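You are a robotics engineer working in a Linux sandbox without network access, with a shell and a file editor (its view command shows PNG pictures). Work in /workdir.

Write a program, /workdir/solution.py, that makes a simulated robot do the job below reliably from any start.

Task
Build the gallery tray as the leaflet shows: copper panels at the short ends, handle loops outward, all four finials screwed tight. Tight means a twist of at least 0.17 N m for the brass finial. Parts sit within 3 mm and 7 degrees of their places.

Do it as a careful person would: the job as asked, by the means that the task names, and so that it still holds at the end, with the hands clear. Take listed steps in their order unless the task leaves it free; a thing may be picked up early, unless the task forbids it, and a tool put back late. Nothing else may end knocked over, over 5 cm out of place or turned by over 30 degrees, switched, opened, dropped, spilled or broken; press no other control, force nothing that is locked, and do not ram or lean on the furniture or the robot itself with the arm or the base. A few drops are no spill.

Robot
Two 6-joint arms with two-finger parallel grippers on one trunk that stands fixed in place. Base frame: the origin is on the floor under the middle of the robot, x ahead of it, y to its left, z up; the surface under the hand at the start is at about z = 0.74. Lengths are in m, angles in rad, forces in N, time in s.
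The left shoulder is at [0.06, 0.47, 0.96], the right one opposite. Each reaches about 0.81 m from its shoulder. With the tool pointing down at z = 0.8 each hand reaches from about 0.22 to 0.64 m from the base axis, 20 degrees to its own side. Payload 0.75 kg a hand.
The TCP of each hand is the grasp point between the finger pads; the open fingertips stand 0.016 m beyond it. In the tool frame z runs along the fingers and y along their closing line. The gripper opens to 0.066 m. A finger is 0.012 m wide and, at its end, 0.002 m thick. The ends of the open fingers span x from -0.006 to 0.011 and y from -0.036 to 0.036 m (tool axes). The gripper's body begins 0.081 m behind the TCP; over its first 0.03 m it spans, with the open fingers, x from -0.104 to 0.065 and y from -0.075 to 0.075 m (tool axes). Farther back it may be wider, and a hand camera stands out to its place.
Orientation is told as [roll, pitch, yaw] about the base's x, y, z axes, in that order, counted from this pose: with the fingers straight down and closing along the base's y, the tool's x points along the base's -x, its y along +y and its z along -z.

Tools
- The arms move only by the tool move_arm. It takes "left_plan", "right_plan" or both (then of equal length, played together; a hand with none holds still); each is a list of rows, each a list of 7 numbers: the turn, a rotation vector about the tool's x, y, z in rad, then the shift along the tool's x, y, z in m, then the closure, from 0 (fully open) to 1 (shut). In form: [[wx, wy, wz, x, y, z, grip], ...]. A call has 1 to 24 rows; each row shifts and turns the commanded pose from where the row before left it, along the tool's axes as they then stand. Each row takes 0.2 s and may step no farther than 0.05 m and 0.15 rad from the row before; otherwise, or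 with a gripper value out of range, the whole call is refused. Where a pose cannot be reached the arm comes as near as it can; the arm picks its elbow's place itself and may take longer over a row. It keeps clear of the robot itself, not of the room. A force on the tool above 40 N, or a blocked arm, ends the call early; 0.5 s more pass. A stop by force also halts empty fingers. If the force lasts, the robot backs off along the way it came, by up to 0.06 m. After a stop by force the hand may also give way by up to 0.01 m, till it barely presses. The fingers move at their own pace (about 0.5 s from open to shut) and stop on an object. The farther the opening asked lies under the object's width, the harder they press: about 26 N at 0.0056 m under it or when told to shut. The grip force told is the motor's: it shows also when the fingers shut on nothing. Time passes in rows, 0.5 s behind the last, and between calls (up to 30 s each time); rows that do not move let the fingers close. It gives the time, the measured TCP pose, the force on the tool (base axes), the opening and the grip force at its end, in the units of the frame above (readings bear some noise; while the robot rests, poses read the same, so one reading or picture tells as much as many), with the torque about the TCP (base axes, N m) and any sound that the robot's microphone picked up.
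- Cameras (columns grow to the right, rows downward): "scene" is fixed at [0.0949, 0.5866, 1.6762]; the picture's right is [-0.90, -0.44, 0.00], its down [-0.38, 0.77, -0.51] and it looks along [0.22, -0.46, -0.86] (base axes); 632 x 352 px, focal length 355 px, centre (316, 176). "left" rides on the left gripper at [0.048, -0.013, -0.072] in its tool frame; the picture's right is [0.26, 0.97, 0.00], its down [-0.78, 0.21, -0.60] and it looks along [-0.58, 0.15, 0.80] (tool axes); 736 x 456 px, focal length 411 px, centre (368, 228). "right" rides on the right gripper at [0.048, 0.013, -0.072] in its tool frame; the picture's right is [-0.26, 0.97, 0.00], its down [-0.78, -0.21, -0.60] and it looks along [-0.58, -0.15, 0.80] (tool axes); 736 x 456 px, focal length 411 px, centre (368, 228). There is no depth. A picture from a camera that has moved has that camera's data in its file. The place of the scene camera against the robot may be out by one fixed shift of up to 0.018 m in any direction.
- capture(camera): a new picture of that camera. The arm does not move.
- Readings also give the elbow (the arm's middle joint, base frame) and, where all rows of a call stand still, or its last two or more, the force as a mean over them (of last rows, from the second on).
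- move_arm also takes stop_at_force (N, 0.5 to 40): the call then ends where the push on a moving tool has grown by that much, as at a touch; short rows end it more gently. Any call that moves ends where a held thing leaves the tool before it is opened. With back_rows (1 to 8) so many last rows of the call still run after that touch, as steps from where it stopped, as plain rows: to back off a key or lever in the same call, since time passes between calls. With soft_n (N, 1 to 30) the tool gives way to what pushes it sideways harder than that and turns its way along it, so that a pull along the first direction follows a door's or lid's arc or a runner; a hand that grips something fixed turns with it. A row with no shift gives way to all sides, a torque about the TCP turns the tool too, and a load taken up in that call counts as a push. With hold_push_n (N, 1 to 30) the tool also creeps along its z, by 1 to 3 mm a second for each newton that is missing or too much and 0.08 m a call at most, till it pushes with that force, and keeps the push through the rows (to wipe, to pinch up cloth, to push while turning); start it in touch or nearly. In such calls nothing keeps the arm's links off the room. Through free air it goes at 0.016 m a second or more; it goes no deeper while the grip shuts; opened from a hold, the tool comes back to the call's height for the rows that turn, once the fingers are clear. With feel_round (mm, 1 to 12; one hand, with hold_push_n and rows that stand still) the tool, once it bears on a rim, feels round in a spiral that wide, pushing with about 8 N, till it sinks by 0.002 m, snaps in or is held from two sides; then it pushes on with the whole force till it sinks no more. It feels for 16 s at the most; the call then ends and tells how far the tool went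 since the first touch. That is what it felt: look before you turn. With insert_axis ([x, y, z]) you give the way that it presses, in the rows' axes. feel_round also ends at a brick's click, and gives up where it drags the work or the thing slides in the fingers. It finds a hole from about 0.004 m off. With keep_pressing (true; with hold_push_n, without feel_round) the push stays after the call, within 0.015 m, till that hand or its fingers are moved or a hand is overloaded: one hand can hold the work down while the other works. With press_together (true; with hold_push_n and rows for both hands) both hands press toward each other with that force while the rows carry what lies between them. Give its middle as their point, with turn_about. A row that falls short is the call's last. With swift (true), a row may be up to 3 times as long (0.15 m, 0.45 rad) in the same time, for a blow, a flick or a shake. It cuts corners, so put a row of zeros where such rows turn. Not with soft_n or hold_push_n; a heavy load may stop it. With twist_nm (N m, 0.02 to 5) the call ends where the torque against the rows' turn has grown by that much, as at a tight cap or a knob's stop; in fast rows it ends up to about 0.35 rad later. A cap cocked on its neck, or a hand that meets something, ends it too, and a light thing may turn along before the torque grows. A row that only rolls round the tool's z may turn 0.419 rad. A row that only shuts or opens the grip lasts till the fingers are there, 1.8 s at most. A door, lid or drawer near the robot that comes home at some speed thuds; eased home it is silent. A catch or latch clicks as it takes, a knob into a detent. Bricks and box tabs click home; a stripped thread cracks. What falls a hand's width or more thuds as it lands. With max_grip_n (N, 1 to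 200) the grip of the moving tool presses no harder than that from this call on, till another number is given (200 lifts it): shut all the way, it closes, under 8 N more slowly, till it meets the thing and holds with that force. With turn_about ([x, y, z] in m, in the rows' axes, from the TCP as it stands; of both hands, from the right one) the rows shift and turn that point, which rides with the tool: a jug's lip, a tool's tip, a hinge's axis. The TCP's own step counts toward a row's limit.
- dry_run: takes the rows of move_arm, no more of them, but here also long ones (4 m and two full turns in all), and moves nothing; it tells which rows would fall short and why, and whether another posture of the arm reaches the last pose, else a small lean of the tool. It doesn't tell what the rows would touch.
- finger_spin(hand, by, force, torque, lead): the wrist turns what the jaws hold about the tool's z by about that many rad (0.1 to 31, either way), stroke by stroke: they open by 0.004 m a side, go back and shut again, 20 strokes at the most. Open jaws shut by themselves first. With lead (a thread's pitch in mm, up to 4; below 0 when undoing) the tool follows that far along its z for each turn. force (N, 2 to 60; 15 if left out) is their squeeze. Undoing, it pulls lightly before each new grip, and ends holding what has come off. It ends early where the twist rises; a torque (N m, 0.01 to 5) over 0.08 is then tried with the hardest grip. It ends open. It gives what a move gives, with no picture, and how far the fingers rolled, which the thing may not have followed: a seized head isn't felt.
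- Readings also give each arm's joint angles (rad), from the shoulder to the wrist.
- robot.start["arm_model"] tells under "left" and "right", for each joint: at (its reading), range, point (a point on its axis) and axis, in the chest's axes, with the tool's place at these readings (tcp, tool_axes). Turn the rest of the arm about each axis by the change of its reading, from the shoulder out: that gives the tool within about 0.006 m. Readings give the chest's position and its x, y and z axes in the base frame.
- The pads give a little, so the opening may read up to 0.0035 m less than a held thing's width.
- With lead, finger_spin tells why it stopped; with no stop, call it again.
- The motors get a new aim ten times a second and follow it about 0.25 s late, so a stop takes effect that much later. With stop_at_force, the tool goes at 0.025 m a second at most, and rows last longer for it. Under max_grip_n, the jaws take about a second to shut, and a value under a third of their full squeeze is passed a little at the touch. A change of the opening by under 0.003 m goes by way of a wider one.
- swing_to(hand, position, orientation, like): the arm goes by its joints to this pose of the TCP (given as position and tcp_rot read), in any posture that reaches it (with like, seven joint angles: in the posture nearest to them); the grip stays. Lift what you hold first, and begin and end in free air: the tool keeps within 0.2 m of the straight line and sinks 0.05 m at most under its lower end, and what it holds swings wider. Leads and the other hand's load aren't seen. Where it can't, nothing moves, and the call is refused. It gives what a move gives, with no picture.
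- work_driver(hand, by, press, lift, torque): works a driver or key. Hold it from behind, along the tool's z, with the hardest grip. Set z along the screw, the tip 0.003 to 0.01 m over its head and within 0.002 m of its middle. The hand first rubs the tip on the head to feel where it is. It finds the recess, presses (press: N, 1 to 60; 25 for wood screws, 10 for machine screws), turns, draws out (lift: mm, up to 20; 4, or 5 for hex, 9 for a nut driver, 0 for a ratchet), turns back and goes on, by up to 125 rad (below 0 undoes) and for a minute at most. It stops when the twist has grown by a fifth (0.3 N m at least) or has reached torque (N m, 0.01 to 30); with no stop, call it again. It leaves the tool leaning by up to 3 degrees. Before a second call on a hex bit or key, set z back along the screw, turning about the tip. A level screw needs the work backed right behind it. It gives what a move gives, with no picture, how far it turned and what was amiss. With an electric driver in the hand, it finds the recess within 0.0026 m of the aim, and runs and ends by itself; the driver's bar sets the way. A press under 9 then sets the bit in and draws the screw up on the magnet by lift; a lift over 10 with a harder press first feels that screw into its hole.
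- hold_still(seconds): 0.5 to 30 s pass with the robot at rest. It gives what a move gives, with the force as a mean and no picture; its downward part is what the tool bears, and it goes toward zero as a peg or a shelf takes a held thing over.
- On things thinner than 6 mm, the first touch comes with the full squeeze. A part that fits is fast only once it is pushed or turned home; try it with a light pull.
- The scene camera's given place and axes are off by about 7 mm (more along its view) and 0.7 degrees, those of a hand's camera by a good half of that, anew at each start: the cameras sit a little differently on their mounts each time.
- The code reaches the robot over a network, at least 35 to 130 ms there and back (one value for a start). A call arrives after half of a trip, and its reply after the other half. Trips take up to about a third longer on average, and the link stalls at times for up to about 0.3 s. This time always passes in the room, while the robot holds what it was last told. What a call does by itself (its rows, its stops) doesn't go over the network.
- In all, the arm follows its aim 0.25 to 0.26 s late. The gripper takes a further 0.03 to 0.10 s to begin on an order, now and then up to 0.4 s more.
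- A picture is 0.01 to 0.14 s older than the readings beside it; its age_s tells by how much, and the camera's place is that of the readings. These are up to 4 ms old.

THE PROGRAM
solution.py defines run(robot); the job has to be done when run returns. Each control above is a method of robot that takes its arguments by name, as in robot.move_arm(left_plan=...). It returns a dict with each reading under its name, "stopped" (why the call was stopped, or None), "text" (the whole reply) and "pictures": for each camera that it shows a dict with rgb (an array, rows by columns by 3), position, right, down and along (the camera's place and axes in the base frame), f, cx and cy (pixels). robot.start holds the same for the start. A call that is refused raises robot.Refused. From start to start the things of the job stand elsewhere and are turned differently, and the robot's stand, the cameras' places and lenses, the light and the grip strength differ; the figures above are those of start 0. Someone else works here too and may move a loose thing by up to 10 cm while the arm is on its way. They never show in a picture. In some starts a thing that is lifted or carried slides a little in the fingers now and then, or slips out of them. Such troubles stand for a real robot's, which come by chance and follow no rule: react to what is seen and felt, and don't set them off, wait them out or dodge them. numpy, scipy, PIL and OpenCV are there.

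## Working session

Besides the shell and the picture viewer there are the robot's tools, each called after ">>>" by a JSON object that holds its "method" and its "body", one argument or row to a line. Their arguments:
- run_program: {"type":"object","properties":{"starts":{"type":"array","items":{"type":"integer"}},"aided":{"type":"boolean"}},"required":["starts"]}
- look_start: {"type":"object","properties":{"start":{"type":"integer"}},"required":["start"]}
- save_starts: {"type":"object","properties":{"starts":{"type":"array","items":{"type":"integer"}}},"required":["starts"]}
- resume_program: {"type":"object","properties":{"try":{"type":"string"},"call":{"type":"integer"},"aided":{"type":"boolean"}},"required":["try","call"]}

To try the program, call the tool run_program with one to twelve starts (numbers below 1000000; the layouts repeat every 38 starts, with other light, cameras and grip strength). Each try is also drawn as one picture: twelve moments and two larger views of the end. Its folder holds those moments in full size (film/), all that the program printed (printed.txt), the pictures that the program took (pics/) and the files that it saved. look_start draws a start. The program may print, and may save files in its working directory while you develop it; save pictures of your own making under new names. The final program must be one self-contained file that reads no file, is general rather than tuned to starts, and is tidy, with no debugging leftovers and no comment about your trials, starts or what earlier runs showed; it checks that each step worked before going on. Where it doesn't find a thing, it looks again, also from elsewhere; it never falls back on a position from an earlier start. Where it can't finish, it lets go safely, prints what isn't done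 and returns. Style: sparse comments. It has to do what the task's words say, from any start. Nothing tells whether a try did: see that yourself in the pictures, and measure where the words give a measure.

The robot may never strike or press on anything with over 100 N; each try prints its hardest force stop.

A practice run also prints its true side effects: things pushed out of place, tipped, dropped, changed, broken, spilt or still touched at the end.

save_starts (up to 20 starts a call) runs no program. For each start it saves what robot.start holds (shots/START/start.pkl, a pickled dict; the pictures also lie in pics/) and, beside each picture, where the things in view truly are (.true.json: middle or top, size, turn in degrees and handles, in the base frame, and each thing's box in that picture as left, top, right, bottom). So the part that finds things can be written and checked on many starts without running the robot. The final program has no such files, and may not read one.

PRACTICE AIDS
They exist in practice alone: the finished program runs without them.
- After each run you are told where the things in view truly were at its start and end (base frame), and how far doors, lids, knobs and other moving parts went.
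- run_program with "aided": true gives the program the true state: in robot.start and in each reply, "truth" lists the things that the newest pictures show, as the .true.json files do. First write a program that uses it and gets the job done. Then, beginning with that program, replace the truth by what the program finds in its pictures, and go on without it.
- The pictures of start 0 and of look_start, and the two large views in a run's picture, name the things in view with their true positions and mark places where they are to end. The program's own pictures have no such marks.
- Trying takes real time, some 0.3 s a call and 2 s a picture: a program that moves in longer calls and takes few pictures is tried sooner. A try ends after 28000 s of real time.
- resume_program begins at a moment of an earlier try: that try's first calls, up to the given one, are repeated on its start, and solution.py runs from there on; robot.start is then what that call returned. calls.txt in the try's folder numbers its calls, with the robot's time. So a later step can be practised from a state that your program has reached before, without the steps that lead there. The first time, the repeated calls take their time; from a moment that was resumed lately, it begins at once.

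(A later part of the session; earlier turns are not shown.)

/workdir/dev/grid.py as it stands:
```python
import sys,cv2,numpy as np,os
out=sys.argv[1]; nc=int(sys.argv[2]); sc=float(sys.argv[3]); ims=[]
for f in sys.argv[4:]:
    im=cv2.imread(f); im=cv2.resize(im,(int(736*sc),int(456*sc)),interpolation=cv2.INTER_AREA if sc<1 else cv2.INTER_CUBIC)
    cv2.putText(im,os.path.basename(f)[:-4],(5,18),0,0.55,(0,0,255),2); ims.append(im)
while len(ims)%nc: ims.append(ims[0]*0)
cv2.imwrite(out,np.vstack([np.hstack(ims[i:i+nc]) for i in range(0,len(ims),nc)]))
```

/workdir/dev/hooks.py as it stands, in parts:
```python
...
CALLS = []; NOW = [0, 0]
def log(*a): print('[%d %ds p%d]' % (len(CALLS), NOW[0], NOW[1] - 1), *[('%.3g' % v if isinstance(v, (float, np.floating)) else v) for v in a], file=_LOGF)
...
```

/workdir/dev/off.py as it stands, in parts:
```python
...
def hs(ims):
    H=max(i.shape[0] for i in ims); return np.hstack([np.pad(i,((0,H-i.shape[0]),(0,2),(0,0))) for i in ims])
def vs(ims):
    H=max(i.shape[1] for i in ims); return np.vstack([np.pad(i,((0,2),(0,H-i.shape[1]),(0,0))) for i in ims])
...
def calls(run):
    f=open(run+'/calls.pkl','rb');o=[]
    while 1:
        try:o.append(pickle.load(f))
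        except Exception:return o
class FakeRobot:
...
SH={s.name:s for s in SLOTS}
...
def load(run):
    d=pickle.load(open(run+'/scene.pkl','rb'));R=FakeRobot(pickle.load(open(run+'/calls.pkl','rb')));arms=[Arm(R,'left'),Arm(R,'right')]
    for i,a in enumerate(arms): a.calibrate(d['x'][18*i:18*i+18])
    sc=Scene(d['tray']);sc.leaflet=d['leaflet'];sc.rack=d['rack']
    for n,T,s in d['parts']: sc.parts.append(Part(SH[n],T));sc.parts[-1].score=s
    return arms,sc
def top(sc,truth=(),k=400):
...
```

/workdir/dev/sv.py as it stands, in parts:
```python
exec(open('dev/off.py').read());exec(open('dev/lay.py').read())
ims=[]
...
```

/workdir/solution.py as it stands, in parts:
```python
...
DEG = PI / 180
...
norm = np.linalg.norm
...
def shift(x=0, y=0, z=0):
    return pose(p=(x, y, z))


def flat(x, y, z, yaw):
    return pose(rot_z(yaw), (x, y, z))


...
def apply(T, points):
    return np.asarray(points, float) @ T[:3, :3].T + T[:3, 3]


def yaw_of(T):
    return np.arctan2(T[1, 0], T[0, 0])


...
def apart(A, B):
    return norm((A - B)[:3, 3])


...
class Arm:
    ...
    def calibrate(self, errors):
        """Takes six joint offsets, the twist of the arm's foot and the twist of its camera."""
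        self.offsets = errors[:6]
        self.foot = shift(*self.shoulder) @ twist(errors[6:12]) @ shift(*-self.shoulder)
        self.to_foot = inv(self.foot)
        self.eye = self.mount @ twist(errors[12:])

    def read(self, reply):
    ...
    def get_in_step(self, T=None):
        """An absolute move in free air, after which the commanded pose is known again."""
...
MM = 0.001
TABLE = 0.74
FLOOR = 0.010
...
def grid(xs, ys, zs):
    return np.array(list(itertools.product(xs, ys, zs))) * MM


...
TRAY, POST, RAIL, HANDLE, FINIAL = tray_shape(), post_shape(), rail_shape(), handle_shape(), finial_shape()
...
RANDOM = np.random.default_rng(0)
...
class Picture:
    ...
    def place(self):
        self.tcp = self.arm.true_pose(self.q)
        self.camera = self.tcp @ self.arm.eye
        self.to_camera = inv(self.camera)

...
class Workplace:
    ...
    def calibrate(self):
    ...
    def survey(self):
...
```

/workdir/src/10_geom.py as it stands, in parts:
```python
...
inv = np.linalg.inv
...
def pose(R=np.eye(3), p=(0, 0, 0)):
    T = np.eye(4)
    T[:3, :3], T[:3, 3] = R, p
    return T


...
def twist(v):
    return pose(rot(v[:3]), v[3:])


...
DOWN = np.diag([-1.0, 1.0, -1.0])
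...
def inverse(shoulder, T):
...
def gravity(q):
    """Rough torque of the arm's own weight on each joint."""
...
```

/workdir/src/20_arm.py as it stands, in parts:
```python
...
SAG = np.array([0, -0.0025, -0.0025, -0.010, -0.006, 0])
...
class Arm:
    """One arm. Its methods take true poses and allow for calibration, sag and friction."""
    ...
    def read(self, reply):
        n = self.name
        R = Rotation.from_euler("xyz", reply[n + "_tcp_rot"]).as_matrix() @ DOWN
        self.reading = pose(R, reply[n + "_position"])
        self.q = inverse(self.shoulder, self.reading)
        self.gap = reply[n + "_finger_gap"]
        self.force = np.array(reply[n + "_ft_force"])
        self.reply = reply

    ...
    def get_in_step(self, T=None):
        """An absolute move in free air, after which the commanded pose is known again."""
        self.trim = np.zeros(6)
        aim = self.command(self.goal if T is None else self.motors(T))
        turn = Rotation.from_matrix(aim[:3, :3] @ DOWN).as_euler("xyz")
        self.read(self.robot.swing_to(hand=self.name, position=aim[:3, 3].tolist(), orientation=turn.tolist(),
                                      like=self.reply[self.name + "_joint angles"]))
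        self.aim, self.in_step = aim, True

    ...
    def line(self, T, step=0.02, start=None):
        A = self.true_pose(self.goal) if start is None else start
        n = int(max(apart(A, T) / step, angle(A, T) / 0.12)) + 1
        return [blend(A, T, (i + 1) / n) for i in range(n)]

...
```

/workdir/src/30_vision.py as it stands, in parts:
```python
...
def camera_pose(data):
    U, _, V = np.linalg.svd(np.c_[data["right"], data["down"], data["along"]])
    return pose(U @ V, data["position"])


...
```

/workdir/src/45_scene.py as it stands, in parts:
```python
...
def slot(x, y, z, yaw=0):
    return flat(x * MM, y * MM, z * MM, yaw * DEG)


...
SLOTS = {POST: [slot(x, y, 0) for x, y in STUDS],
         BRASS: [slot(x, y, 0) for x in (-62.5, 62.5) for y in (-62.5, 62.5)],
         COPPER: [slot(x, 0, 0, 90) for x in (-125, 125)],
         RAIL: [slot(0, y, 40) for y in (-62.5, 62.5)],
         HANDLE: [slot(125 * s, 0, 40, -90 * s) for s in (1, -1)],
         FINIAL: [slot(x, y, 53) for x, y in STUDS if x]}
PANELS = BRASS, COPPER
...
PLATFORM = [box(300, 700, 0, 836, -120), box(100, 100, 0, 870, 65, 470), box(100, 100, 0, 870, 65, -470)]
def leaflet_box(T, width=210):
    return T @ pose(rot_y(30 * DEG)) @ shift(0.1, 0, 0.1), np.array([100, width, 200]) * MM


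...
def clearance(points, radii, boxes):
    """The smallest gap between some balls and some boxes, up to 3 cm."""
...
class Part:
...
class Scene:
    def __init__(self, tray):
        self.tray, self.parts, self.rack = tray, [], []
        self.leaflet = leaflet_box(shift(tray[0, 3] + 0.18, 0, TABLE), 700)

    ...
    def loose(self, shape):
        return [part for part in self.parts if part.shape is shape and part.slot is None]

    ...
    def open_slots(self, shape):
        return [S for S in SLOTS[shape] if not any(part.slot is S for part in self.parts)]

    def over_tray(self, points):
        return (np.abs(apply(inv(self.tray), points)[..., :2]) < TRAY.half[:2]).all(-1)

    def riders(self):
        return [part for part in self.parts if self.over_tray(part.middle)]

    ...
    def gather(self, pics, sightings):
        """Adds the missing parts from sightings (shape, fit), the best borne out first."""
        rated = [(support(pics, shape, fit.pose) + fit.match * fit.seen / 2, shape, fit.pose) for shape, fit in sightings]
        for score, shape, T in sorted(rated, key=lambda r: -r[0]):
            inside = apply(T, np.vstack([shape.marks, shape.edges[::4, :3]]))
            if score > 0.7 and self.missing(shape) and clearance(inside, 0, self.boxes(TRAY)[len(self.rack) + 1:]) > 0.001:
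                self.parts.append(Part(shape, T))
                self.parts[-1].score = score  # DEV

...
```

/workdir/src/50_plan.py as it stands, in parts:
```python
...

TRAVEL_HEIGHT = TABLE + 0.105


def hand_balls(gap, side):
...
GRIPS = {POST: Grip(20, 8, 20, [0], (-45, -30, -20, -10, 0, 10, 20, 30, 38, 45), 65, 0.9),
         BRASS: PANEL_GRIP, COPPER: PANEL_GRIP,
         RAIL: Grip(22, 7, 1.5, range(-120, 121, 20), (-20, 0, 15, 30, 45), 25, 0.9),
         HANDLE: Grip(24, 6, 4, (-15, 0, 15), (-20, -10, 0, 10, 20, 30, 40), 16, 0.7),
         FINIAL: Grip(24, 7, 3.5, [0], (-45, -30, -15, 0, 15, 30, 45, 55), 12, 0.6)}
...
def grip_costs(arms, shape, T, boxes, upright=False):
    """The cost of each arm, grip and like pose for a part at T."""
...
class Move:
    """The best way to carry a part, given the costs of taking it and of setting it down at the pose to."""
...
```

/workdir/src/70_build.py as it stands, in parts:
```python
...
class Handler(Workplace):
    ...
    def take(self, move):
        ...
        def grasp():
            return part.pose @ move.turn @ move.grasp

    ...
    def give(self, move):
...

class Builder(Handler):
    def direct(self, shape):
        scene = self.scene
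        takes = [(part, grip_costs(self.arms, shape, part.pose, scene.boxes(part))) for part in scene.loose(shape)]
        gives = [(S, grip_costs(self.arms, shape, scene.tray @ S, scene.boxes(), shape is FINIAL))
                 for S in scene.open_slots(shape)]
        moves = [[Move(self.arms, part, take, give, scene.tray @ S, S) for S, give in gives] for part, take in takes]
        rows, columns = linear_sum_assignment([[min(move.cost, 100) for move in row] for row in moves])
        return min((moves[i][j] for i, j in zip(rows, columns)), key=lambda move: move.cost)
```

```bash
cd /workdir; python3 - <<'E'
s=open('src/70_build.py').read()
a=s.index("class Builder")
s=s[:a]+'''class Builder(Handler):
    def halfway_places(self, part):
        """Free places where a part can be set down to be taken anew, the handiest for both arms first."""
        scene, shape = self.scene, part.shape
        if shape in PANELS:
            places = [scene.tray @ S for S in [slot(0, 0, 0, 90)] + scene.open_slots(shape)]
            return [T for T in places if all(apart(T, other.pose) > 0.045 for other in scene.parts)]
        turns = {FINIAL: [0], POST: (0, 30, 60), RAIL: (0, 15, -15), HANDLE: range(0, 360, 30)}[shape]
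        places, boxes = [], scene.boxes(part)
        for p, turn in itertools.product(grid(range(220, 621, 15), range(-240, 241, 30), [0]), turns):
            T = flat(*p[:2], TABLE + FLOOR * scene.over_tray(p), yaw_of(scene.tray) + turn * DEG)
            if scene.on_table(apply(T, shape.corners)):
                room = clearance(apply(shift(z=0.02 * scene.over_tray(p)) @ T, shape.edges[::3, :3]), 0, boxes + PLATFORM)
                if room > 0.008:
                    places.append((norm(p[:2] - [0.3, 0]) - 3 * room + RANDOM.uniform(0, 0.1), T))
        return [T for _, T in sorted(places, key=lambda place: place[0])[:50]]

    def plan(self, shape):
        """The next move for a kind of part: straight to its place if that is easy, or else halfway."""
        scene, arms = self.scene, self.arms
        takes = [(part, grip_costs(arms, shape, part.pose, scene.boxes(part))) for part in scene.loose(shape)]
        gives = [(S, grip_costs(arms, shape, scene.tray @ S, scene.boxes(*scene.loose(shape)), shape is FINIAL))
                 for S in scene.open_slots(shape)]
        moves = [[Move(arms, part, take, give, scene.tray @ S, S) for S, give in gives] for part, take in takes]
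        pairs = list(zip(*linear_sum_assignment([[min(move.cost, 100) for move in row] for row in moves])))
        i, j = min(pairs, key=lambda pair: moves[pair[0]][pair[1]].cost)
        best, (part, take) = moves[i][j], takes[i]
        for T in self.halfway_places(part) if best.cost > DETOUR else []:
            there = grip_costs(arms, shape, T, scene.boxes(part))
            move = Move(arms, part, take, there, T)
            move.cost += Move(arms, part, there, gives[j][1], T).cost + DETOUR
            best = min(best, move, key=lambda m: m.cost)
        return best
'''
open('src/70_build.py','w').write(s)
s=open('src/50_plan.py').read()
s=s.replace("TRAVEL_HEIGHT = TABLE + 0.105\n","TRAVEL_HEIGHT = TABLE + 0.105\nDETOUR = 3.0\n")
open('src/50_plan.py','w').write(s)
s=open('src/45_scene.py').read()
s=s.replace("    def riders(self):",'''    def on_table(self, points):
        """Whether the points lie among the places where things have stood."""
        hull = cv2.convexHull((self.footing[:, :2] / MM).astype(np.float32))
        return all(cv2.pointPolygonTest(hull, (p[:2] / MM).tolist(), True) > -10 for p in points)

    def riders(self):''').replace("        self.leaflet = leaflet_box(shift","        self.footing = apply(tray, TRAY.corners)\n        self.leaflet = leaflet_box(shift")
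s=s.replace("                self.parts[-1].score","                self.footing = np.vstack([self.footing, apply(T, shape.corners)])\n                self.parts[-1].score")
open('src/45_scene.py','w').write(s)
s=open('dev/off.py').read()
s=s.replace("sc.parts[-1].score=s\n","sc.parts[-1].score=s;sc.footing=np.vstack([sc.footing,apply(T,SH[n].corners)])\n")
open('dev/off.py','w').write(s)
E
cat > tmp/p1.py <<'E'
exec(open('dev/off.py').read())
arms,sc=load(sys.argv[1]);b=Builder.__new__(Builder);b.arms,b.scene=arms,sc
for sh in SLOTS:
    for k in range(12):
        if not sc.loose(sh): break
        t=time.time();m=b.plan(sh);G=GRIPS[sh];j=[g is m.grasp for g in G.poses].index(True)
        print(sh.name,round(m.cost,1),m.arm.name,m.part.middle,m.to[:3,3],G.tilts[j],round(m.grasp[0,3]*1e3),'RELAY'*(m.slot is None),round(time.time()-t,1));m.part.pose,m.part.slot=m.to,m.slot
E
export OMP_NUM_THREADS=1; python3 tmp/p1.py runs/013_start0 | tail -n +6
cat > dev/e11.py <<'E'
def run(robot):
    b=Builder(robot);b.survey();sc=b.scene
    for sh in SLOTS:
        for k in range(12):
            if not sc.loose(sh): break
            m=b.plan(sh);G=GRIPS[sh];j=[g is m.grasp for g in G.poses].index(True)
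            log('MOVE',sh.name,m.cost,m.arm.name,m.part.middle*1e3,m.to[:3,3]*1e3,G.tilts[j],round(m.grasp[0,3]*1e3),'RELAY'*(m.slot is None))
            if m.cost>50: break
            save_state(b)
            b.take(m);b.give(m)
E
cat >> dev/hooks.py <<'E'
def save_state(b):
    sc=b.scene
    pickle.dump(dict(tray=sc.tray,leaflet=sc.leaflet,rack=sc.rack,footing=sc.footing,x=b.calx,mounts=[a.mount for a in b.arms],busy=b.arms.index(b.busy),
        parts=[(p.shape.name,p.pose,None if p.slot is None else [S is p.slot for S in SLOTS[p.shape]].index(True)) for p in sc.parts]),open('state_%d.pkl'%len(CALLS),'wb'))
def load_state(b,f):
    d=pickle.load(open(f,'rb'));sc=b.scene=Scene(d['tray']);sc.leaflet,sc.rack,sc.footing,b.calx=d['leaflet'],d['rack'],d['footing'],d['x'];SH={s.name:s for s in SLOTS}
    for i,a in enumerate(b.arms): a.mount=d['mounts'][i];a.calibrate(d['x'][18*i:18*i+18]);a.get_in_step()
    b.busy=b.arms[d['busy']]
    for n,T,k in d['parts']: sc.parts.append(Part(SH[n],T));sc.parts[-1].slot=None if k is None else SLOTS[SH[n]][k]
E
cat src/*.py dev/hooks.py dev/e11.py > solution.py
```

```text
post 4.0 left [0.4  0.34 0.76] [0.31 0.06 0.74] 0 0 RELAY 1.3
post 0.8 right [0.31 0.06 0.76] [ 0.51 -0.07  0.75] 20 -1  0.0
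brass panel 0.2 left [0.5  0.43 0.77] [0.37 0.12 0.75] 0 0  0.2
brass panel 0.3 left [0.5  0.5  0.77] [0.5  0.12 0.75] 0 0  0.1
brass panel 0.3 left [0.5  0.4  0.77] [ 0.38 -0.01  0.75] 10 -1  0.1
brass panel 2.6 left [0.49 0.32 0.77] [ 0.5  -0.    0.75] 30 -3  0.0
copper panel 0.2 left [0.5  0.47 0.77] [0.43 0.18 0.75] 0 0  0.1
copper panel 6.2 left [0.5  0.36 0.77] [0.44 0.06 0.75] 0 -15 RELAY 0.1
copper panel 2.9 right [0.44 0.06 0.77] [ 0.44 -0.07  0.75] 30 -18  0.1
rail 0.6 left [ 0.26 -0.01  0.74] [0.38 0.05 0.79] 0 -20  0.2
rail 7.0 right [0.58 0.01 0.74] [0.5  0.06 0.79] 45 -87  4.9
handle 0.5 right [ 0.38 -0.19  0.75] [ 0.44 -0.07  0.79] -10 4  0.0
handle 4.0 right [ 0.34 -0.37  0.75] [0.29 0.   0.74] 0 0 RELAY 1.6
handle 0.1 left [0.31 0.01 0.75] [0.43 0.18 0.79] 0 0  0.0
finial 1.4 right [ 0.51 -0.2   0.75] [ 0.38 -0.07  0.8 ] 0 0  0.3
finial inf left [ 0.5  -0.33  0.75] [ 0.51 -0.07  0.8 ] -45 11  6.7
finial 4.5 right [ 0.5  -0.26  0.75] [0.31 0.   0.74] 0 0 RELAY 7.1
finial 1.4 left [0.31 0.   0.75] [0.49 0.18 0.8 ] 0 0  0.2
finial 4.7 right [ 0.57 -0.24  0.75] [0.31 0.   0.74] 0 0 RELAY 6.8
finial 1.4 left [0.31 0.   0.75] [0.37 0.18 0.8 ] 0 0  0.2
```

>>> {"method": "run_program", "body": {
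  "starts": [0,13,15],
  "aided": true
}}

```text
start 0: the program crashed; ended at 210 s after 128 calls; force stops 0; side effects: none; picture: runs/014_start0/film.png
truly, at the start (base frame, m): oblong tray middle [0.436, 0.055, 0.777], turned 93.0 degrees; grooved post middle [0.286, 0.37, 0.76], turned -118.0 degrees; grooved post middle [0.399, 0.339, 0.76], turned -22.0 degrees; grooved post middle [0.605, 0.304, 0.76], turned -97.0 degrees; grooved post middle [0.28, 0.508, 0.76], turned 172.0 degrees; grooved post middle [0.549, 0.269, 0.76], turned 44.0 degrees; grooved post middle [0.356, 0.259, 0.76], turned 82.0 degrees; brass panel middle [0.501, 0.503, 0.772], turned -3.0 degrees; brass panel middle [0.497, 0.431, 0.772], turned -3.0 degrees; brass panel middle [0.495, 0.395, 0.772], turned -3.0 degrees; brass panel middle [0.491, 0.323, 0.772], turned -3.0 degrees; copper panel middle [0.499, 0.467, 0.772], turned -3.0 degrees; copper panel middle [0.493, 0.359, 0.772], turned -3.0 degrees; wooden rail middle [0.26, -0.014, 0.744], turned -90.0 degrees; wooden rail middle [0.581, 0.008, 0.744], turned -93.0 degrees; loop handle middle [0.373, -0.195, 0.752], turned 161.0 degrees
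truly, at the end (base frame, m): oblong tray middle [0.436, 0.055, 0.777], turned 93.0 degrees; grooved post middle [0.286, 0.37, 0.76], turned -118.0 degrees; grooved post middle [0.399, 0.339, 0.76], turned -22.0 degrees; grooved post middle [0.605, 0.304, 0.76], turned -97.0 degrees; grooved post middle [0.28, 0.508, 0.76], turned 172.0 degrees; grooved post middle [0.492, 0.183, 0.77], turned 93.0 degrees; grooved post middle [0.388, 0.152, 0.77], turned 135.0 degrees; brass panel middle [0.501, 0.503, 0.772], turned -3.0 degrees; brass panel middle [0.497, 0.431, 0.772], turned -3.0 degrees; brass panel middle [0.495, 0.395, 0.772], turned -3.0 degrees; brass panel middle [0.491, 0.323, 0.772], turned -3.0 degrees; copper panel middle [0.499, 0.467, 0.772], turned -3.0 degrees; copper panel middle [0.493, 0.359, 0.772], turned -3.0 degrees; wooden rail middle [0.26, -0.014, 0.744], turned -90.0 degrees; wooden rail middle [0.581, 0.008, 0.744], turned -93.0 degrees; loop handle middle [0.373, -0.195, 0.752], turned 161.0 degrees
Traceback (most recent call last):
  File "solution.py", line 1428, in run
    b.take(m);b.give(m)
              ~~~~~~^^^
  File "solution.py", line 1299, in give
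    self.travel(arm, hover(T, T[2, 3] - apply(move.to, part.shape.corners)[:, 2].min()))
    ~~~~~~~~~~~^^^^^^^^^^^^^^^^^^^^^^^^^^^^^^^^^^^^^^^^^^^^^^^^^^^^^^^^^^^^^^^^^^^^^^^^^
  File "solution.py", line 1129, in travel
    raise Failed("the arm was stopped on its way")
<run_path>.Failed: the arm was stopped on its way

start 13: the program crashed; ended at 357 s after 219 calls; force stops 0; side effects: gallery post is still touched; picture: runs/014_start13/film.png
truly, at the start (base frame, m): oblong tray middle [0.42, 0.0, 0.777], turned -90.0 degrees; grooved post middle [0.289, 0.295, 0.76], turned 93.0 degrees; grooved post middle [0.444, 0.179, 0.76], turned -113.0 degrees; grooved post middle [0.655, 0.383, 0.76], turned 175.0 degrees; grooved post middle [0.353, 0.195, 0.76], turned -161.0 degrees; grooved post middle [0.335, 0.34, 0.76], turned 5.0 degrees; grooved post middle [0.606, 0.494, 0.76], turned 103.0 degrees; brass panel middle [0.499, 0.438, 0.772], turned -8.0 degrees; brass panel middle [0.489, 0.367, 0.772], turned -8.0 degrees; brass panel middle [0.484, 0.331, 0.772], turned -8.0 degrees; brass panel middle [0.475, 0.26, 0.772], turned -8.0 degrees; copper panel middle [0.494, 0.403, 0.772], turned -8.0 degrees; copper panel middle [0.479, 0.296, 0.772], turned -8.0 degrees; wooden rail middle [0.3, 0.04, 0.744], turned -93.0 degrees; wooden rail middle [0.59, 0.101, 0.744], turned 87.0 degrees; loop handle middle [0.368, -0.261, 0.752], turned -67.0 degrees
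truly, at the end (base frame, m): oblong tray middle [0.42, 0.0, 0.777], turned -90.0 degrees; grooved post middle [0.411, 0.102, 0.854], turned 90.0 degrees; grooved post middle [0.358, 0.125, 0.77], turned -90.0 degrees; grooved post middle [0.655, 0.383, 0.76], turned 175.0 degrees; grooved post middle [0.335, 0.34, 0.76], turned 5.0 degrees; grooved post middle [0.483, 0.125, 0.77], turned -90.0 degrees; brass panel middle [0.499, 0.438, 0.772], turned -8.0 degrees; brass panel middle [0.489, 0.367, 0.772], turned -8.0 degrees; brass panel middle [0.484, 0.331, 0.772], turned -8.0 degrees; brass panel middle [0.475, 0.26, 0.772], turned -8.0 degrees; copper panel middle [0.494, 0.403, 0.772], turned -8.0 degrees; copper panel middle [0.479, 0.296, 0.772], turned -8.0 degrees; wooden rail middle [0.3, 0.04, 0.744], turned -93.0 degrees; wooden rail middle [0.59, 0.101, 0.744], turned 87.0 degrees; loop handle middle [0.368, -0.261, 0.752], turned -67.0 degrees; loop handle middle [0.336, -0.453, 0.752], turned -140.0 degrees
Traceback (most recent call last):
  File "solution.py", line 1428, in run
    b.take(m);b.give(m)
              ~~~~~~^^^
  File "solution.py", line 1308, in give
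    raise Failed(f"the {part.shape.name} does not go in")
<run_path>.Failed: the post does not go in

start 15: the program crashed; ended at 362 s after 235 calls; force stops 0; side effects: none; picture: runs/014_start15/film.png
truly, at the start (base frame, m): oblong tray middle [0.422, 0.063, 0.777], turned -95.0 degrees; grooved post middle [0.375, 0.556, 0.76], turned 180.0 degrees; grooved post middle [0.287, 0.519, 0.76], turned 161.0 degrees; grooved post middle [0.604, 0.286, 0.76], turned -47.0 degrees; grooved post middle [0.642, 0.517, 0.76], turned -168.0 degrees; grooved post middle [0.464, 0.552, 0.76], turned -115.0 degrees; grooved post middle [0.607, 0.237, 0.76], turned -173.0 degrees; brass panel middle [0.482, 0.448, 0.772], turned -2.0 degrees; brass panel middle [0.48, 0.376, 0.772], turned -2.0 degrees; brass panel middle [0.479, 0.34, 0.772], turned -2.0 degrees; brass panel middle [0.477, 0.268, 0.772], turned -2.0 degrees; copper panel middle [0.481, 0.412, 0.772], turned -2.0 degrees; copper panel middle [0.478, 0.304, 0.772], turned -2.0 degrees; wooden rail middle [0.29, 0.132, 0.744], turned -90.0 degrees; wooden rail middle [0.575, 0.047, 0.744], turned -79.0 degrees; loop handle middle [0.34, -0.181, 0.752], turned -119.0 degrees
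truly, at the end (base frame, m): oblong tray middle [0.422, 0.063, 0.777], turned -95.0 degrees; grooved post middle [0.372, 0.193, 0.77], turned 174.0 degrees; grooved post middle [0.36, 0.069, 0.77], turned 175.0 degrees; grooved post middle [0.35, -0.018, 0.76], turned 178.0 degrees; grooved post middle [0.484, 0.057, 0.77], turned 84.0 degrees; grooved post middle [0.496, 0.181, 0.77], turned 174.0 degrees; grooved post middle [0.607, 0.237, 0.76], turned -173.0 degrees; brass panel middle [0.482, 0.448, 0.772], turned -2.0 degrees; brass panel middle [0.48, 0.376, 0.772], turned -2.0 degrees; brass panel middle [0.479, 0.34, 0.772], turned -2.0 degrees; brass panel middle [0.477, 0.268, 0.772], turned -2.0 degrees; copper panel middle [0.481, 0.412, 0.772], turned -2.0 degrees; copper panel middle [0.478, 0.304, 0.772], turned -2.0 degrees; wooden rail middle [0.29, 0.132, 0.744], turned -90.0 degrees; wooden rail middle [0.575, 0.047, 0.744], turned -79.0 degrees; loop handle middle [0.34, -0.181, 0.752], turned -119.0 degrees
Traceback (most recent call last):
  File "solution.py", line 1428, in run
    b.take(m);b.give(m)
    ~~~~~~^^^
  File "solution.py", line 1244, in take
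    raise Lost(f"the {part.shape.name} is not where it was")
<run_path>.Lost: the post is not where it was
```

```bash
cd /workdir; cat runs/014_start0/log.txt | tail -n +3; echo; grep -v settle runs/014_start13/log.txt | tail -n 32 | cut -c1-150; echo; grep -v settle runs/014_start15/log.txt | tail -n 12| cut -c1-150
```

```text
[90 141s p41] MOVE post 0.338 left [550.8 269.5 760. ] [494.4 184.  750. ] 0 0 
[92 165s p42]     part 118 0.881 0.92 [-0.   0.   1.2  0.4  0.4 -0.2]
[94 167s p43]     part 101 0.754 0.92 [-0.   0.   4.5 -0.2  0.1  0.1]
[96 169s p43]     settle [3.  0.8 0.6] [ 2.   3.5 -9.1  4.4 -0.5 -7.5]
[97 170s p43]     settle [-1.6  1.9 -4.5] [ 1.6  4.2  8.3  1.8 -5.8  2. ]
[98 171s p43]     settle [ 0.8 -0.6  0.5] [ 1.6  4.1 -9.8 -6.   7.9  6.2]
[100 173s p43]     settle [ 1.5 -0.9  1.2] [-0.3  0.9 -6.3 -0.6  1.2  4.2]
[101 174s p43]     settle [-1.9  0.5 -1.9] [-0.7  1.6  4.   0.7  1.5 -1.9]
[102 175s p43]     settle [ 2.6 -1.   1.7] [-0.3  1.  -8.3  1.2 -0.7 -1.6]
[102 175s p43]     at grasp [-4.3 -7.  -0.7 -2.5  1.2 -1.7]
[103 176s p43]     gap 19.6 [-6.3 -6.9  1.3 -3.2  1.7 -2.2]
[106 181s p44]     load 76 0.874 [16.4  3.1 -4.  -1.2  0.7  0.1] [4.3 7.6 6.1 0.2 0.1 0.3]
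[106 181s p44]     tray 128 0.934 [ 0.1 -0.2  1.1  0.2 -0.   0.3] [1.  1.  1.2 0.1 0.2 0.5]
[108 183s p45]     load 75 0.833 [ 3.7  3.3  1.8 -0.1  0.   0.2] [4.7 7.4 6.  0.2 0.1 0.3]
[108 183s p45]     tray 125 0.94 [ 0.  -0.  -0.1 -0.1  0.2  0.2] [1.  1.  1.2 0.1 0.1 0.3]
[109 184s p45]     before [ 0.4  1.2 -2.4]
[110 185s p45]     settle [ 0.6  0.4 -0.1] [ 1.3  3.4 -5.8 -0.3  5.5  0.4]
[111 186s p45]     probe -7.6 [ 0.2 -0.4] [0.2 0.8 0.5]
[112 189s p45]     seated -0.343 [ 0.4 -0. ] [0.  0.8 1.5]
[113 189s p46]     load 73 0.811 [ 4.2 13.8  0.4  0.1 -0.1  0.1] [4.4 7.9 6.  0.2 0.1 0.3]
[117 194s p47]     tray 109 0.732 [ 0.1 -0.1 -0.7  0.2  0.   0. ] [1.  0.9 1.2 0.1 0.1 0.3]
[117 194s p47]     part 96 0.793 0.896 [ 0.  -0.  -7.3  0.1 -0.3  0. ]
[117 194s p47] MOVE post 0.401 left [358.7 260.  759.9] [375.5  53.3 750. ] 0 0 
[119 196s p48]     part 102 0.761 0.92 [-0.  -0.   1.2  0.2 -0.  -0.2]
[121 198s p49]     part 95 0.709 0.92 [ 0.   0.   0.9 -0.7 -0.  -0.2]
[123 200s p49]     settle [-1.2  1.5 -0.4] [ 1.   2.  -1.7  1.4 10.9  2.4]
[124 201s p49]     settle [0.3 1.1 1.3] [ 1.5 -6.8  5.9  3.9 -5.3 -5.9]
[125 202s p49]     at grasp [-1.2 -0.6 -7.6  0.3  0.6 -1.1]
[126 203s p49]     gap 19.6 [ 0.8 -0.7 -7.6  0.4  0.6 -0.8]
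[128 209s p49]   reply move_arm {'stopped': 'stopped in row 14 (left hand): the held thing left the tool; the commanded pose is now the measured one', 'heard': 'thud', 'stopped in row 14 (left hand)': 'the held thing left the tool; the commanded pose is now the measured one'}

[158 251s p58]     tray 380 0.868 [ 0.6  0.   0.4  0.  -0.1  0.1] [0.8 0.7 0.6 0.1 0.  0.1]
[159 253s p58]     before [-0.8  0.7  1. ]
[165 258s p58]     probe -9.56 [-0.3  2. ] [-1.   2.3  0.2]
[166 260s p58]     seated 1.14 [0.8 1.1] [-0.3  0.2  0.9]
[167 260s p59]     load 62 0.729 [ 2.3  1.7  1.1  0.1 -0.  -0.1] [3.9 6.9 6.3 0.2 0.1 0.3]
[171 265s p60]     tray 541 0.834 [ 0.9  0.4 -1.3  0.2  0.1  0. ] [0.8 0.7 0.6 0.1 0.  0.1]
[171 265s p60]     part 105 0.808 0.92 [ 0.  -0.   4.3  0.3  0.3 -0.2]
[171 265s p60] MOVE post 1.55 left [287.7 292.9 760. ] [479.8  -3.6 749.9] -30 9 
[173 268s p61]     part 70 0.631 0.92 [ 0.  -0.  -1.7 -0.3 -0.1  0. ]
[175 270s p62]     part 90 0.811 0.92 [-0.   0.   7.3 -0.  -0.1 -0.6]
[179 274s p62]     at grasp [ 1.7  2.9 -2.9  0.2 -0.1  0.1]
[180 275s p62]     gap 19.4 [ 1.2  0.9  1.3  0.3 -0.2  0.2]
[183 280s p63]     load 45 0.662 [ -2.8 -29.8  -0.6   0.9  -0.3   0.6] [ 3.9 37.7  6.4  0.3  0.1  0.6]
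[183 280s p63]     tray 237 0.695 [-0.1 -0.5 -5.5  0.7  0.   0.3] [0.9 0.8 0.7 0.1 0.1 0.1]
[185 284s p64]     load 52 0.754 [ -1.4 -20.8   1.3  -0.1  -0.   -0.3] [ 3.9 37.1  6.1  0.3  0.1  0.6]
[185 284s p64]     tray 224 0.633 [ 0.7 -0.9  6.8  2.   1.7 -0.1] [0.9 0.8 0.6 0.1 0.1 0.1]
[186 286s p64]     before [-68.4  94.7  27.2]
[193 300s p64]     probe 29.9 [-64.7  93. ] [-0.5 -0.5  0.5]
[194 303s p64]     probe 30.1 [-65.1  92.6] [-0.9  0.8 -0.4]
[195 306s p64]     probe 27.4 [-64.4  94.4] [-0.7 -0.2 -0.4]
[197 309s p65]     load 42 0.636 [ -0.5 -23.5   4.2  -0.2  -0.   -0.3] [ 4.9 36.7  6.4  0.3  0.1  0.6]
[197 309s p65]     tray 231 0.704 [-0.2 -0.6 -6.4 -1.6 -1.3 -0.1] [0.9 0.8 0.6 0.1 0.1 0.1]
[198 312s p65]     before [-70.1 100.9  25. ]
[205 325s p65]     probe 29.3 [-68.8  98.3] [-0.6  0.  -0.5]
[206 328s p65]     probe 25.3 [-69.8  99. ] [ 1.1 -1.2 -1.3]
[207 331s p65]     probe 20.1 [-70.1  99.6] [ 0.9 -0.8 -2.2]
[209 334s p66]     load 48 0.727 [  1.9 -14.8   0.4  -0.   -0.1  -0.4] [ 5.3 35.5  6.5  0.2  0.1  0.6]
[209 334s p66]     tray 199 0.634 [ 0.8  0.1  2.  -0.7 -0.7  0.4] [0.9 0.9 0.6 0.1 0.1 0.2]
[210 337s p66]     before [-74.7 105.4  18.7]
[217 351s p66]     probe 21.1 [-72.8 105.1] [ 2.1 -3.3 -2.5]
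[218 354s p66]     probe 29.6 [-72.6 103.4] [-0.1  1.4 -1.3]
[219 357s p66]     probe 35.4 [-71.2 103.2] [-0.7  0.5 -0.2]

[218 333s p71]     load 86 0.869 [-1.2 -1.3 -0.8 -0.1  0.   0.1] [3.8 7.2 5.3 0.3 0.1 0.3]
[218 333s p71]     tray 76 0.76 [ 0.1 -0.  12.7 -1.  -0.8  0. ] [1.  1.  2.9 0.2 0.2 0.5]
[219 335s p71]     before [-14.2  20.1  -4.7]
[225 342s p71]     probe -3.36 [-13.3  22.2] [-0.5  0.9  1. ]
[226 345s p71]     probe -1.85 [-13.2  21.3] [-1.6  1.8  0.9]
[227 348s p71]     probe -4.34 [-13.  23.] [-0.4  0.1  0.5]
[228 351s p71]     seated 58.4 [ 2.  10.1] [-2.9  6.1 -0.1]
[229 351s p72]     load 78 0.78 [-0.5  0.6 -2.   0.   0.   0. ] [3.9 8.  5.3 0.3 0.1 0.4]
[233 355s p73]     tray 91 0.791 [ 0.  -0.1 -1.1 -0.2 -0.  -0.1] [1.  1.  2.1 0.1 0.2 0.5]
[233 355s p73]     part none
[233 355s p73] MOVE post 3.57 left [605.6 241.8 760. ] [474.1 -64.4 749.9] 45 -7 
[235 361s p74]     part none
```

```bash
cd /workdir; export OMP_NUM_THREADS=1; cat > tmp/c1.py <<'E'
exec(open('dev/off.py').read())
import re
C=calls(sys.argv[1]);h=sys.argv[4] if len(sys.argv)>4 else 'left'
for i in range(int(sys.argv[2]),int(sys.argv[3])+1):
    k,kw,r=C[i]
    if k!='capture': print(i,k,len(kw.get(h+'_plan',[])),r['time'],np.array(r[h+'_position'])*1e3,np.array(r[h+'_joint angles']),r[h+'_finger_gap'],re.sub(r'(left|right|chest|time)[ _a-z]*: .*\n?','',r['text']).strip()[:300])
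E
python3 tmp/c1.py runs/014_start13 179 187; python3 tmp/c1.py runs/014_start15 205 221 right; python3 tmp/c1.py runs/014_start0 125 128; grep MOVE runs/014_start15/log.txt; python3 -c "
import pickle;s=pickle.load(open('shots/0/start.pkl','rb'));print(s['arm_model']['left']['range'])"; rm -f tmp/a.png; python3 dev/grid.py tmp/a.png 2 1 runs/014_start13/pics/18[46]*.png runs/014_start15/pics/236*.png runs/014_start15/pics/217*.png
```

```text
179 move_arm 1 274.8 [293.9 284.9 775.8] [ 0.9   0.51  0.    2.02 -0.4   1.08 -0.43] 0.036 left joints allow a turn about the tool's z of: [2.618, -3.491]
180 move_arm 1 275.8 [293.8 285.  775.8] [ 0.9   0.51  0.    2.02 -0.4   1.08 -0.44] 0.0194 left joints allow a turn about the tool's z of: [2.618, -3.491]
181 move_arm 9 278.1 [294.6 283.3 882.3] [ 0.9   0.26  0.    1.97 -0.36  1.37 -0.55] 0.0194 left joints allow a turn about the tool's z of: [2.443, -3.491]
182 move_arm 7 280.4 [410.4  86.9 866.9] [ 0.96  1.2   0.    0.29 -0.39  2.08 -0.78] 0.0194 left joints allow a turn about the tool's z of: [2.269, -3.84]
184 move_arm 13 284.1 [414.6  82.4 863.3] [ 0.96  1.24  0.    0.22 -0.41  2.09 -0.77] 0.0194 left joints allow a turn about the tool's z of: [2.269, -3.665]
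186 move_arm 6 286.4 [412.1  84.8 864.6] [ 0.96  1.23  0.    0.25 -0.41  2.09 -0.76] 0.0194 left joints allow a turn about the tool's z of: [2.269, -3.665]
187 move_arm 1 287.4 [414.3  83.8 854. ] [ 0.96  1.24  0.    0.26 -0.42  2.06 -0.77] 0.0194 left joints allow a turn about the tool's z of: [2.269, -3.84]
206 move_arm 0 317.5 [ 317.8 -484.7  953.3] [-0.04 -0.26  0.    2.22 -0.03  1.19 -0.02] 0.066 left joints allow a turn about the tool's z of: [2.269, -3.665]
207 move_arm 0 318.3 [ 317.8 -484.7  953.3] [-0.04 -0.26  0.    2.22 -0.03  1.19 -0.02] 0.066 left joints allow a turn about the tool's z of: [2.269, -3.665]
208 move_arm 0 319.2 [ 317.8 -484.7  953.3] [-0.04 -0.26  0.    2.22 -0.03  1.19 -0.02] 0.066 left joints allow a turn about the tool's z of: [2.269, -3.665]
209 move_arm 0 320.8 [ 317.8 -484.7  953.3] [-0.04 -0.26  0.    2.22 -0.03  1.19 -0.02] 0.066 left joints allow a turn about the tool's z of: [2.269, -3.665]
210 move_arm 0 321.7 [ 317.8 -484.7  953.3] [-0.04 -0.26  0.    2.22 -0.03  1.19 -0.02] 0.066 left joints allow a turn about the tool's z of: [2.443, -3.665]
211 move_arm 0 322.5 [ 317.8 -484.7  953.3] [-0.04 -0.26  0.    2.22 -0.03  1.19 -0.02] 0.066 left joints allow a turn about the tool's z of: [2.269, -3.665]
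212 move_arm 0 323.4 [ 317.8 -484.7  953.3] [-0.04 -0.26  0.    2.22 -0.03  1.19 -0.02] 0.066 left joints allow a turn about the tool's z of: [2.269, -3.665]
213 move_arm 0 324.4 [ 317.8 -484.7  953.3] [-0.04 -0.26  0.    2.22 -0.03  1.19 -0.02] 0.066 left joints allow a turn about the tool's z of: [2.269, -3.665]
214 move_arm 0 326.9 [ 317.8 -484.7  953.3] [-0.04 -0.26  0.    2.22 -0.03  1.19 -0.02] 0.066 left joints allow a turn about the tool's z of: [2.443, -3.665]
215 move_arm 0 331.7 [ 317.8 -484.7  953.3] [-0.04 -0.26  0.    2.22 -0.03  1.19 -0.02] 0.066 left joints allow a turn about the tool's z of: [0.698, -5.236]
217 move_arm 0 333.7 [ 317.8 -484.7  953.3] [-0.04 -0.26  0.    2.22 -0.03  1.19 -0.02] 0.066 left joints allow a turn about the tool's z of: [0.698, -5.236]
219 move_arm 0 335.5 [ 317.8 -484.7  953.3] [-0.04 -0.26  0.    2.22 -0.03  1.19 -0.02] 0.066 left joints allow a turn about the tool's z of: [0.698, -5.236]
220 move_arm 0 336.3 [ 317.8 -484.7  953.3] [-0.04 -0.26  0.    2.22 -0.03  1.19 -0.02] 0.066 left joints allow a turn about the tool's z of: [0.698, -5.236]
221 move_arm 0 337.2 [ 317.8 -484.7  953.3] [-0.04 -0.26  0.    2.22 -0.03  1.19 -0.02] 0.066 left joints allow a turn about the tool's z of: [0.698, -5.236]
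125 move_arm 5 202.9 [357.1 260.9 777. ] [0.61 0.42 0.   2.04 0.01 0.69 0.52] 0.0356 left joints allow a turn about the tool's z of: [3.491, -2.443]
126 move_arm 1 203.9 [357.  260.9 776.7] [0.61 0.42 0.   2.04 0.01 0.69 0.52] 0.0196 left joints allow a turn about the tool's z of: [3.491, -2.443]
127 move_arm 9 206.3 [359.5 260.4 883.2] [0.61 0.18 0.   1.95 0.   1.01 0.52] 0.0196 left joints allow a turn about the tool's z of: [3.491, -2.443]
128 move_arm 15 209.8 [385.3  94.1 880.1] [0.86 0.59 0.   1.3  0.   1.26 2.17] 0.0 left joints allow a turn about the tool's z of: [5.236, -0.873]
heard: thud
stopped in row 14 (left hand): the held thing left the tool; the commanded pose is now the measured one
[94 152s p43] MOVE post 0.386 left [460.5 555.9 760. ] [494.7 185.5 750. ] 0 0 
[119 206s p49] MOVE post 0.464 left [371.4 559.4 760.1] [370.5 197.5 750.9] -10 4 
[144 239s p55] MOVE post 0.497 left [283.5 522.2 760. ] [358.7  72.7 750.5] -10 4 
[171 273s p61] MOVE post 0.591 left [638.8 521.5 759.9] [483.   61.3 750.6] 10 -1 
[201 311s p67] MOVE post 0.78 left [602.6 290.8 760. ] [347.7 -51.3 750.5] 10 -1 
[233 355s p73] MOVE post 3.57 left [605.6 241.8 760. ] [474.1 -64.4 749.9] 45 -7 
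[[-3.05433, 3.05433], [-1.81514, 1.22173], [0.0, 0.0], [0.03491, 3.10669], [-3.05433, 3.05433], [-1.8326, 2.19911], [-3.05433, 3.05433]][ WARN:0@0.038] global loadsave.cpp:275 findDecoder imread_('runs/014_start15/pics/217*.png'): can't open/read file: check file path/integrity
Traceback (most recent call last):
  File "/workdir/dev/grid.py", line 4, in <module>
    im=cv2.imread(f); im=cv2.resize(im,(int(736*sc),int(456*sc)),interpolation=cv2.INTER_AREA if sc<1 else cv2.INTER_CUBIC)
                         ~~~~~~~~~~^^^^^^^^^^^^^^^^^^^^^^^^^^^^^^^^^^^^^^^^^^^^^^^^^^^^^^^^^^^^^^^^^^^^^^^^^^^^^^^^^^^^^^^^
cv2.error: OpenCV(4.12.0) /io/opencv/modules/imgproc/src/resize.cpp:4208: error: (-215:Assertion failed) !ssize.empty() in function 'resize'
```

View /workdir/tmp/a.png

```text
The path /workdir/tmp/a.png does not exist. Please provide a valid path.
```

```bash
cd /workdir; export OMP_NUM_THREADS=1; cat > dev/lag2.py <<'E'
def lagdata(run,h='left'):
    C=calls(run);a=Arm(FakeRobot(C[0]),h);o=[];aim=None
    for i,(k,kw,r) in enumerate(C[1:],1):
        if isinstance(r,str): continue
        path=[]
        if k=='swing_to' and kw['hand']==h: aim=pose(Rotation.from_euler('xyz',kw['orientation']).as_matrix()@DOWN,kw['position']);a.read(r)
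        elif k=='move_arm' and h+'_plan' in kw:
            a.read(r)
            if r['stopped']: aim=None
            if aim is None: continue
            for row in kw[h+'_plan']: aim=aim@twist(np.array(row[:6]));path.append(inverse(a.shoulder,aim))
        elif k=='capture' and kw['camera']==h: a.q=inverse(a.shoulder,camera_pose(r['pictures'][h])@inv(a.mount))
        elif k=='finger_spin' and kw['hand']==h: aim=None
        else: continue
        if aim is not None:o.append((i,k,r.get('time'),inverse(a.shoulder,aim),a.q.copy(),path))
    return o
E
cat > tmp/c2.py <<'E'
exec(open('dev/off.py').read());exec(open('dev/lag2.py').read())
np.set_printoptions(precision=1,formatter={'float':'{:6.1f}'.format})
D=lagdata('runs/014_start0')
for p,(i,k,t,c,q,P) in zip(D,D[1:]):
    if 92<i<126: print(i,k[:4],'%2d'%len(P),'dc',np.clip((c-p[3])*1e3,-99,99),'dq',np.clip((q-p[4])*1e3,-99,99),'lag',(c-q-SAG*gravity(q))*1e3)
ims=[]
for run,n in (('runs/014_start0',127),('runs/014_start13',181),('runs/014_start15',214)):
    D=[d for d in lagdata(run) if d[0]<=n];row=[]
    for j in range(6):
        im=np.full((300,250,3),255,np.uint8)
        for y in range(-30,31,10): cv2.line(im,(0,150-y*5),(250,150-y*5),(200,200,200) if y else (0,0,0))
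        for p,(i,k,t,c,q,P) in zip(D,D[1:]):
            if k=='move_arm':
                d=(q-p[4])[j]*1e3;cv2.circle(im,(int(125+np.arcsinh(d)*17),int(150-(c-q-SAG*gravity(q))[j]*5e3)),2,(0,0,255) if len(P)<2 else (255,0,0),-1)
        row.append(im)
    ims.append(hs(row))
cv2.imwrite('tmp/b.png',vs(ims))
E
rm -f tmp/b.png; python3 tmp/c2.py; ls runs/014_start15/pics | tail -2
```

```text
93 move  4 dc [  -0.1   85.1   74.2   -0.2  -99.0   -2.4] dq [   0.7   83.5   58.4    0.0  -99.0    5.8] lag [   2.1   21.2   -0.6   -0.4    1.2   -0.8]
94 capt  0 dc [   0.0    0.0    0.0    0.0    0.0    0.0] dq [   1.0   -2.6    5.4   -0.7   -3.3    2.5] lag [   1.2   23.8   -6.0    0.3    4.6   -3.3]
95 move  1 dc [   0.8   -9.4    1.2    0.0   -0.4   -8.4] dq [   0.0    4.5   -7.6    1.1    9.9   -4.7] lag [   1.9    9.9    2.8   -0.8   -5.8   -7.0]
96 move  1 dc [   5.2   12.7  -22.9    7.3   -1.4   -3.2] dq [   5.1    8.6  -15.3    6.6   -2.3  -11.5] lag [   2.0   14.1   -4.8   -0.2   -4.9    1.3]
97 move  1 dc [  -4.3  -29.8   25.3   -9.1    2.0   12.0] dq [  -0.4    0.7   17.4   -2.6   -5.3    9.6] lag [  -1.9  -16.5    2.9   -6.6    2.3    3.8]
98 move  1 dc [  -1.8   -3.4  -24.7   -1.5   11.0   -6.7] dq [   0.1   -0.1  -18.2   -7.8   13.6    4.1] lag [  -3.7  -19.7   -3.5   -0.2   -0.3   -7.0]
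99 move  5 dc [  -0.2   73.3   28.6   -0.1  -64.8    0.2] dq [  -2.1   37.9   22.6   -0.8  -66.9   -1.1] lag [  -1.8   15.8    2.2    0.5    1.8   -5.7]
100 move  1 dc [   0.5    3.5  -20.0   11.3    9.1   -5.1] dq [  -0.0    5.3   -8.8    6.1    3.4   -0.8] lag [  -1.3   14.1   -9.0    5.7    7.5  -10.0]
101 move  1 dc [   0.6  -11.0   23.1    0.5   -5.1   -3.4] dq [  -0.4    0.7   10.4    1.4    0.2   -6.1] lag [  -0.3    2.3    3.7    4.9    2.1   -7.3]
102 move  1 dc [   1.5  -18.0  -21.2   -2.4   -4.4    6.1] dq [   0.4   -0.6  -12.4    0.5   -2.2    0.3] lag [   0.8  -15.0   -5.1    2.0   -0.1   -1.5]
103 move  1 dc [   0.0    0.0    0.0   -0.0    0.0    0.0] dq [  -0.2    1.6   -5.1    2.1    2.8    0.8] lag [   1.1  -16.6    0.0   -0.1   -2.8   -2.3]
104 move  9 dc [   1.6  -99.0  -99.0    1.2   99.0   -1.0] dq [   0.2  -99.0  -90.9    0.6   99.0   -6.2] lag [   2.5  -20.9   -8.0    0.5    7.9    2.9]
105 move  8 dc [ -99.0  -34.8   80.7    4.8  -41.6  -99.0] dq [ -99.0  -34.1   67.3    4.1  -35.0  -99.0] lag [  -0.6  -22.1    5.3    0.4    1.2   -4.1]
106 capt  0 dc [   0.0    0.0    0.0    0.0    0.0    0.0] dq [  -0.9   -1.4    2.2    1.2   -1.8   -0.2] lag [   0.3  -20.6    3.0   -0.8    3.0   -3.8]
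107 move  3 dc [  -8.4   56.7   28.0   16.1  -50.3  -10.5] dq [  -3.2   27.0   21.9    8.0  -46.0   -9.7] lag [  -5.0    9.2    9.1    7.3   -1.3   -4.6]
108 capt  0 dc [   0.0    0.0    0.0    0.0    0.0    0.0] dq [  -0.9   -0.2    1.1    1.0   -2.0   -0.1] lag [  -4.1    9.4    8.0    6.3    0.7   -4.4]
109 move  1 dc [  -2.4    1.6    4.1    5.1   -6.2   -5.8] dq [  -4.1    0.8   11.0    8.9   -9.4   -8.1] lag [  -2.5   10.2    1.1    2.5    3.8   -2.1]
110 move  1 dc [  -1.1  -29.2  -20.7   -8.0   11.7   10.5] dq [  -0.1    0.6   -9.2   -2.8   10.2    6.0] lag [  -3.5  -19.6  -10.4   -2.7    5.3    2.3]
111 move  5 dc [  -0.1   44.9   34.3    0.9  -42.2   -3.0] dq [  -1.9   13.3   16.0    0.7  -31.5    1.3] lag [  -1.7   12.0    7.9   -2.6   -5.4   -2.0]
112 move 10 dc [  -0.5   88.0   39.7    4.2  -99.0   -7.3] dq [   0.7   88.0   42.2    0.3  -99.0   -0.9] lag [  -2.9   12.3    4.9    1.4   -2.0   -8.4]
113 capt  0 dc [   0.0    0.0    0.0    0.0    0.0    0.0] dq [  -0.8   -0.4    0.1    1.7    0.1   -0.7] lag [  -2.0   12.7    4.8   -0.3   -2.1   -7.7]
114 move  1 dc [   0.0    0.0    0.0    0.0    0.0    0.0] dq [   1.3    2.3   -0.9   -0.8    0.9   -9.2] lag [  -3.3   10.4    5.7    0.5   -3.1    1.5]
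115 move  7 dc [   1.6  -99.0  -83.1   -5.2   99.0   10.8] dq [  -0.3  -99.0  -65.0    0.4   99.0    8.1] lag [  -1.5  -16.4  -11.8   -5.2    8.0    4.2]
116 move  1 dc [   0.0    0.0    0.0    0.0    0.0    0.0] dq [  -0.1   -0.8   -4.9   -4.4    6.1    1.3] lag [  -1.3  -15.6   -6.9   -0.7    1.9    3.0]
117 capt  0 dc [   0.0    0.0    0.0    0.0    0.0    0.0] dq [  -0.7   -0.7    1.0   -0.4   -1.6   -0.4] lag [  -0.6  -14.9   -7.9   -0.3    3.5    3.4]
118 move  5 dc [ -23.0  -99.0   99.0  -26.5  -99.0   99.0] dq [ -17.5  -99.0   99.0  -25.8  -99.0   99.0] lag [  -6.0  -13.8    1.7   -0.7    2.3   -2.6]
119 capt  0 dc [   0.0    0.0    0.0    0.0    0.0    0.0] dq [  -1.7   -3.5    5.4    0.5   -3.9   -1.7] lag [  -4.3  -10.4   -3.7   -1.2    6.3   -0.8]
120 move  4 dc [  -0.9   99.0   52.0   -1.1  -99.0   -1.7] dq [  -3.0   99.0   42.9   -2.9  -99.0   -2.1] lag [  -2.1    9.4    4.4    0.6    2.7   -0.4]
121 capt  0 dc [   0.0    0.0    0.0    0.0    0.0    0.0] dq [  -1.0   -0.6    2.4    0.8   -2.1   -1.0] lag [  -1.1   10.0    2.0   -0.2    4.9    0.6]
122 move  1 dc [   2.3    2.0  -20.6    0.0    2.2    0.1] dq [   1.0    2.2   -7.6   -1.0   -0.0    1.1] lag [   0.2    9.9  -11.0    0.9    7.2   -0.4]
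123 move  1 dc [   2.3  -10.2   22.1    9.0    8.3   -6.4] dq [   2.1    1.1    3.5    5.2   13.4    0.4] lag [   0.5   -1.5    7.6    4.6    2.0   -7.2]
124 move  1 dc [  -2.1  -19.0    1.3   -4.7  -16.7   -1.9] dq [   0.5   -8.7    7.5    2.4  -16.2   -8.3] lag [  -2.2  -11.9    1.4   -2.5    1.5   -0.8]
125 move  5 dc [  -0.8   96.9    9.4   -2.3  -79.1    1.8] dq [  -1.6   72.9    5.0   -2.3  -71.8   -2.6] lag [  -1.4   12.5    5.3   -2.5   -5.9    3.5]
270_left.json
270_left.png
```

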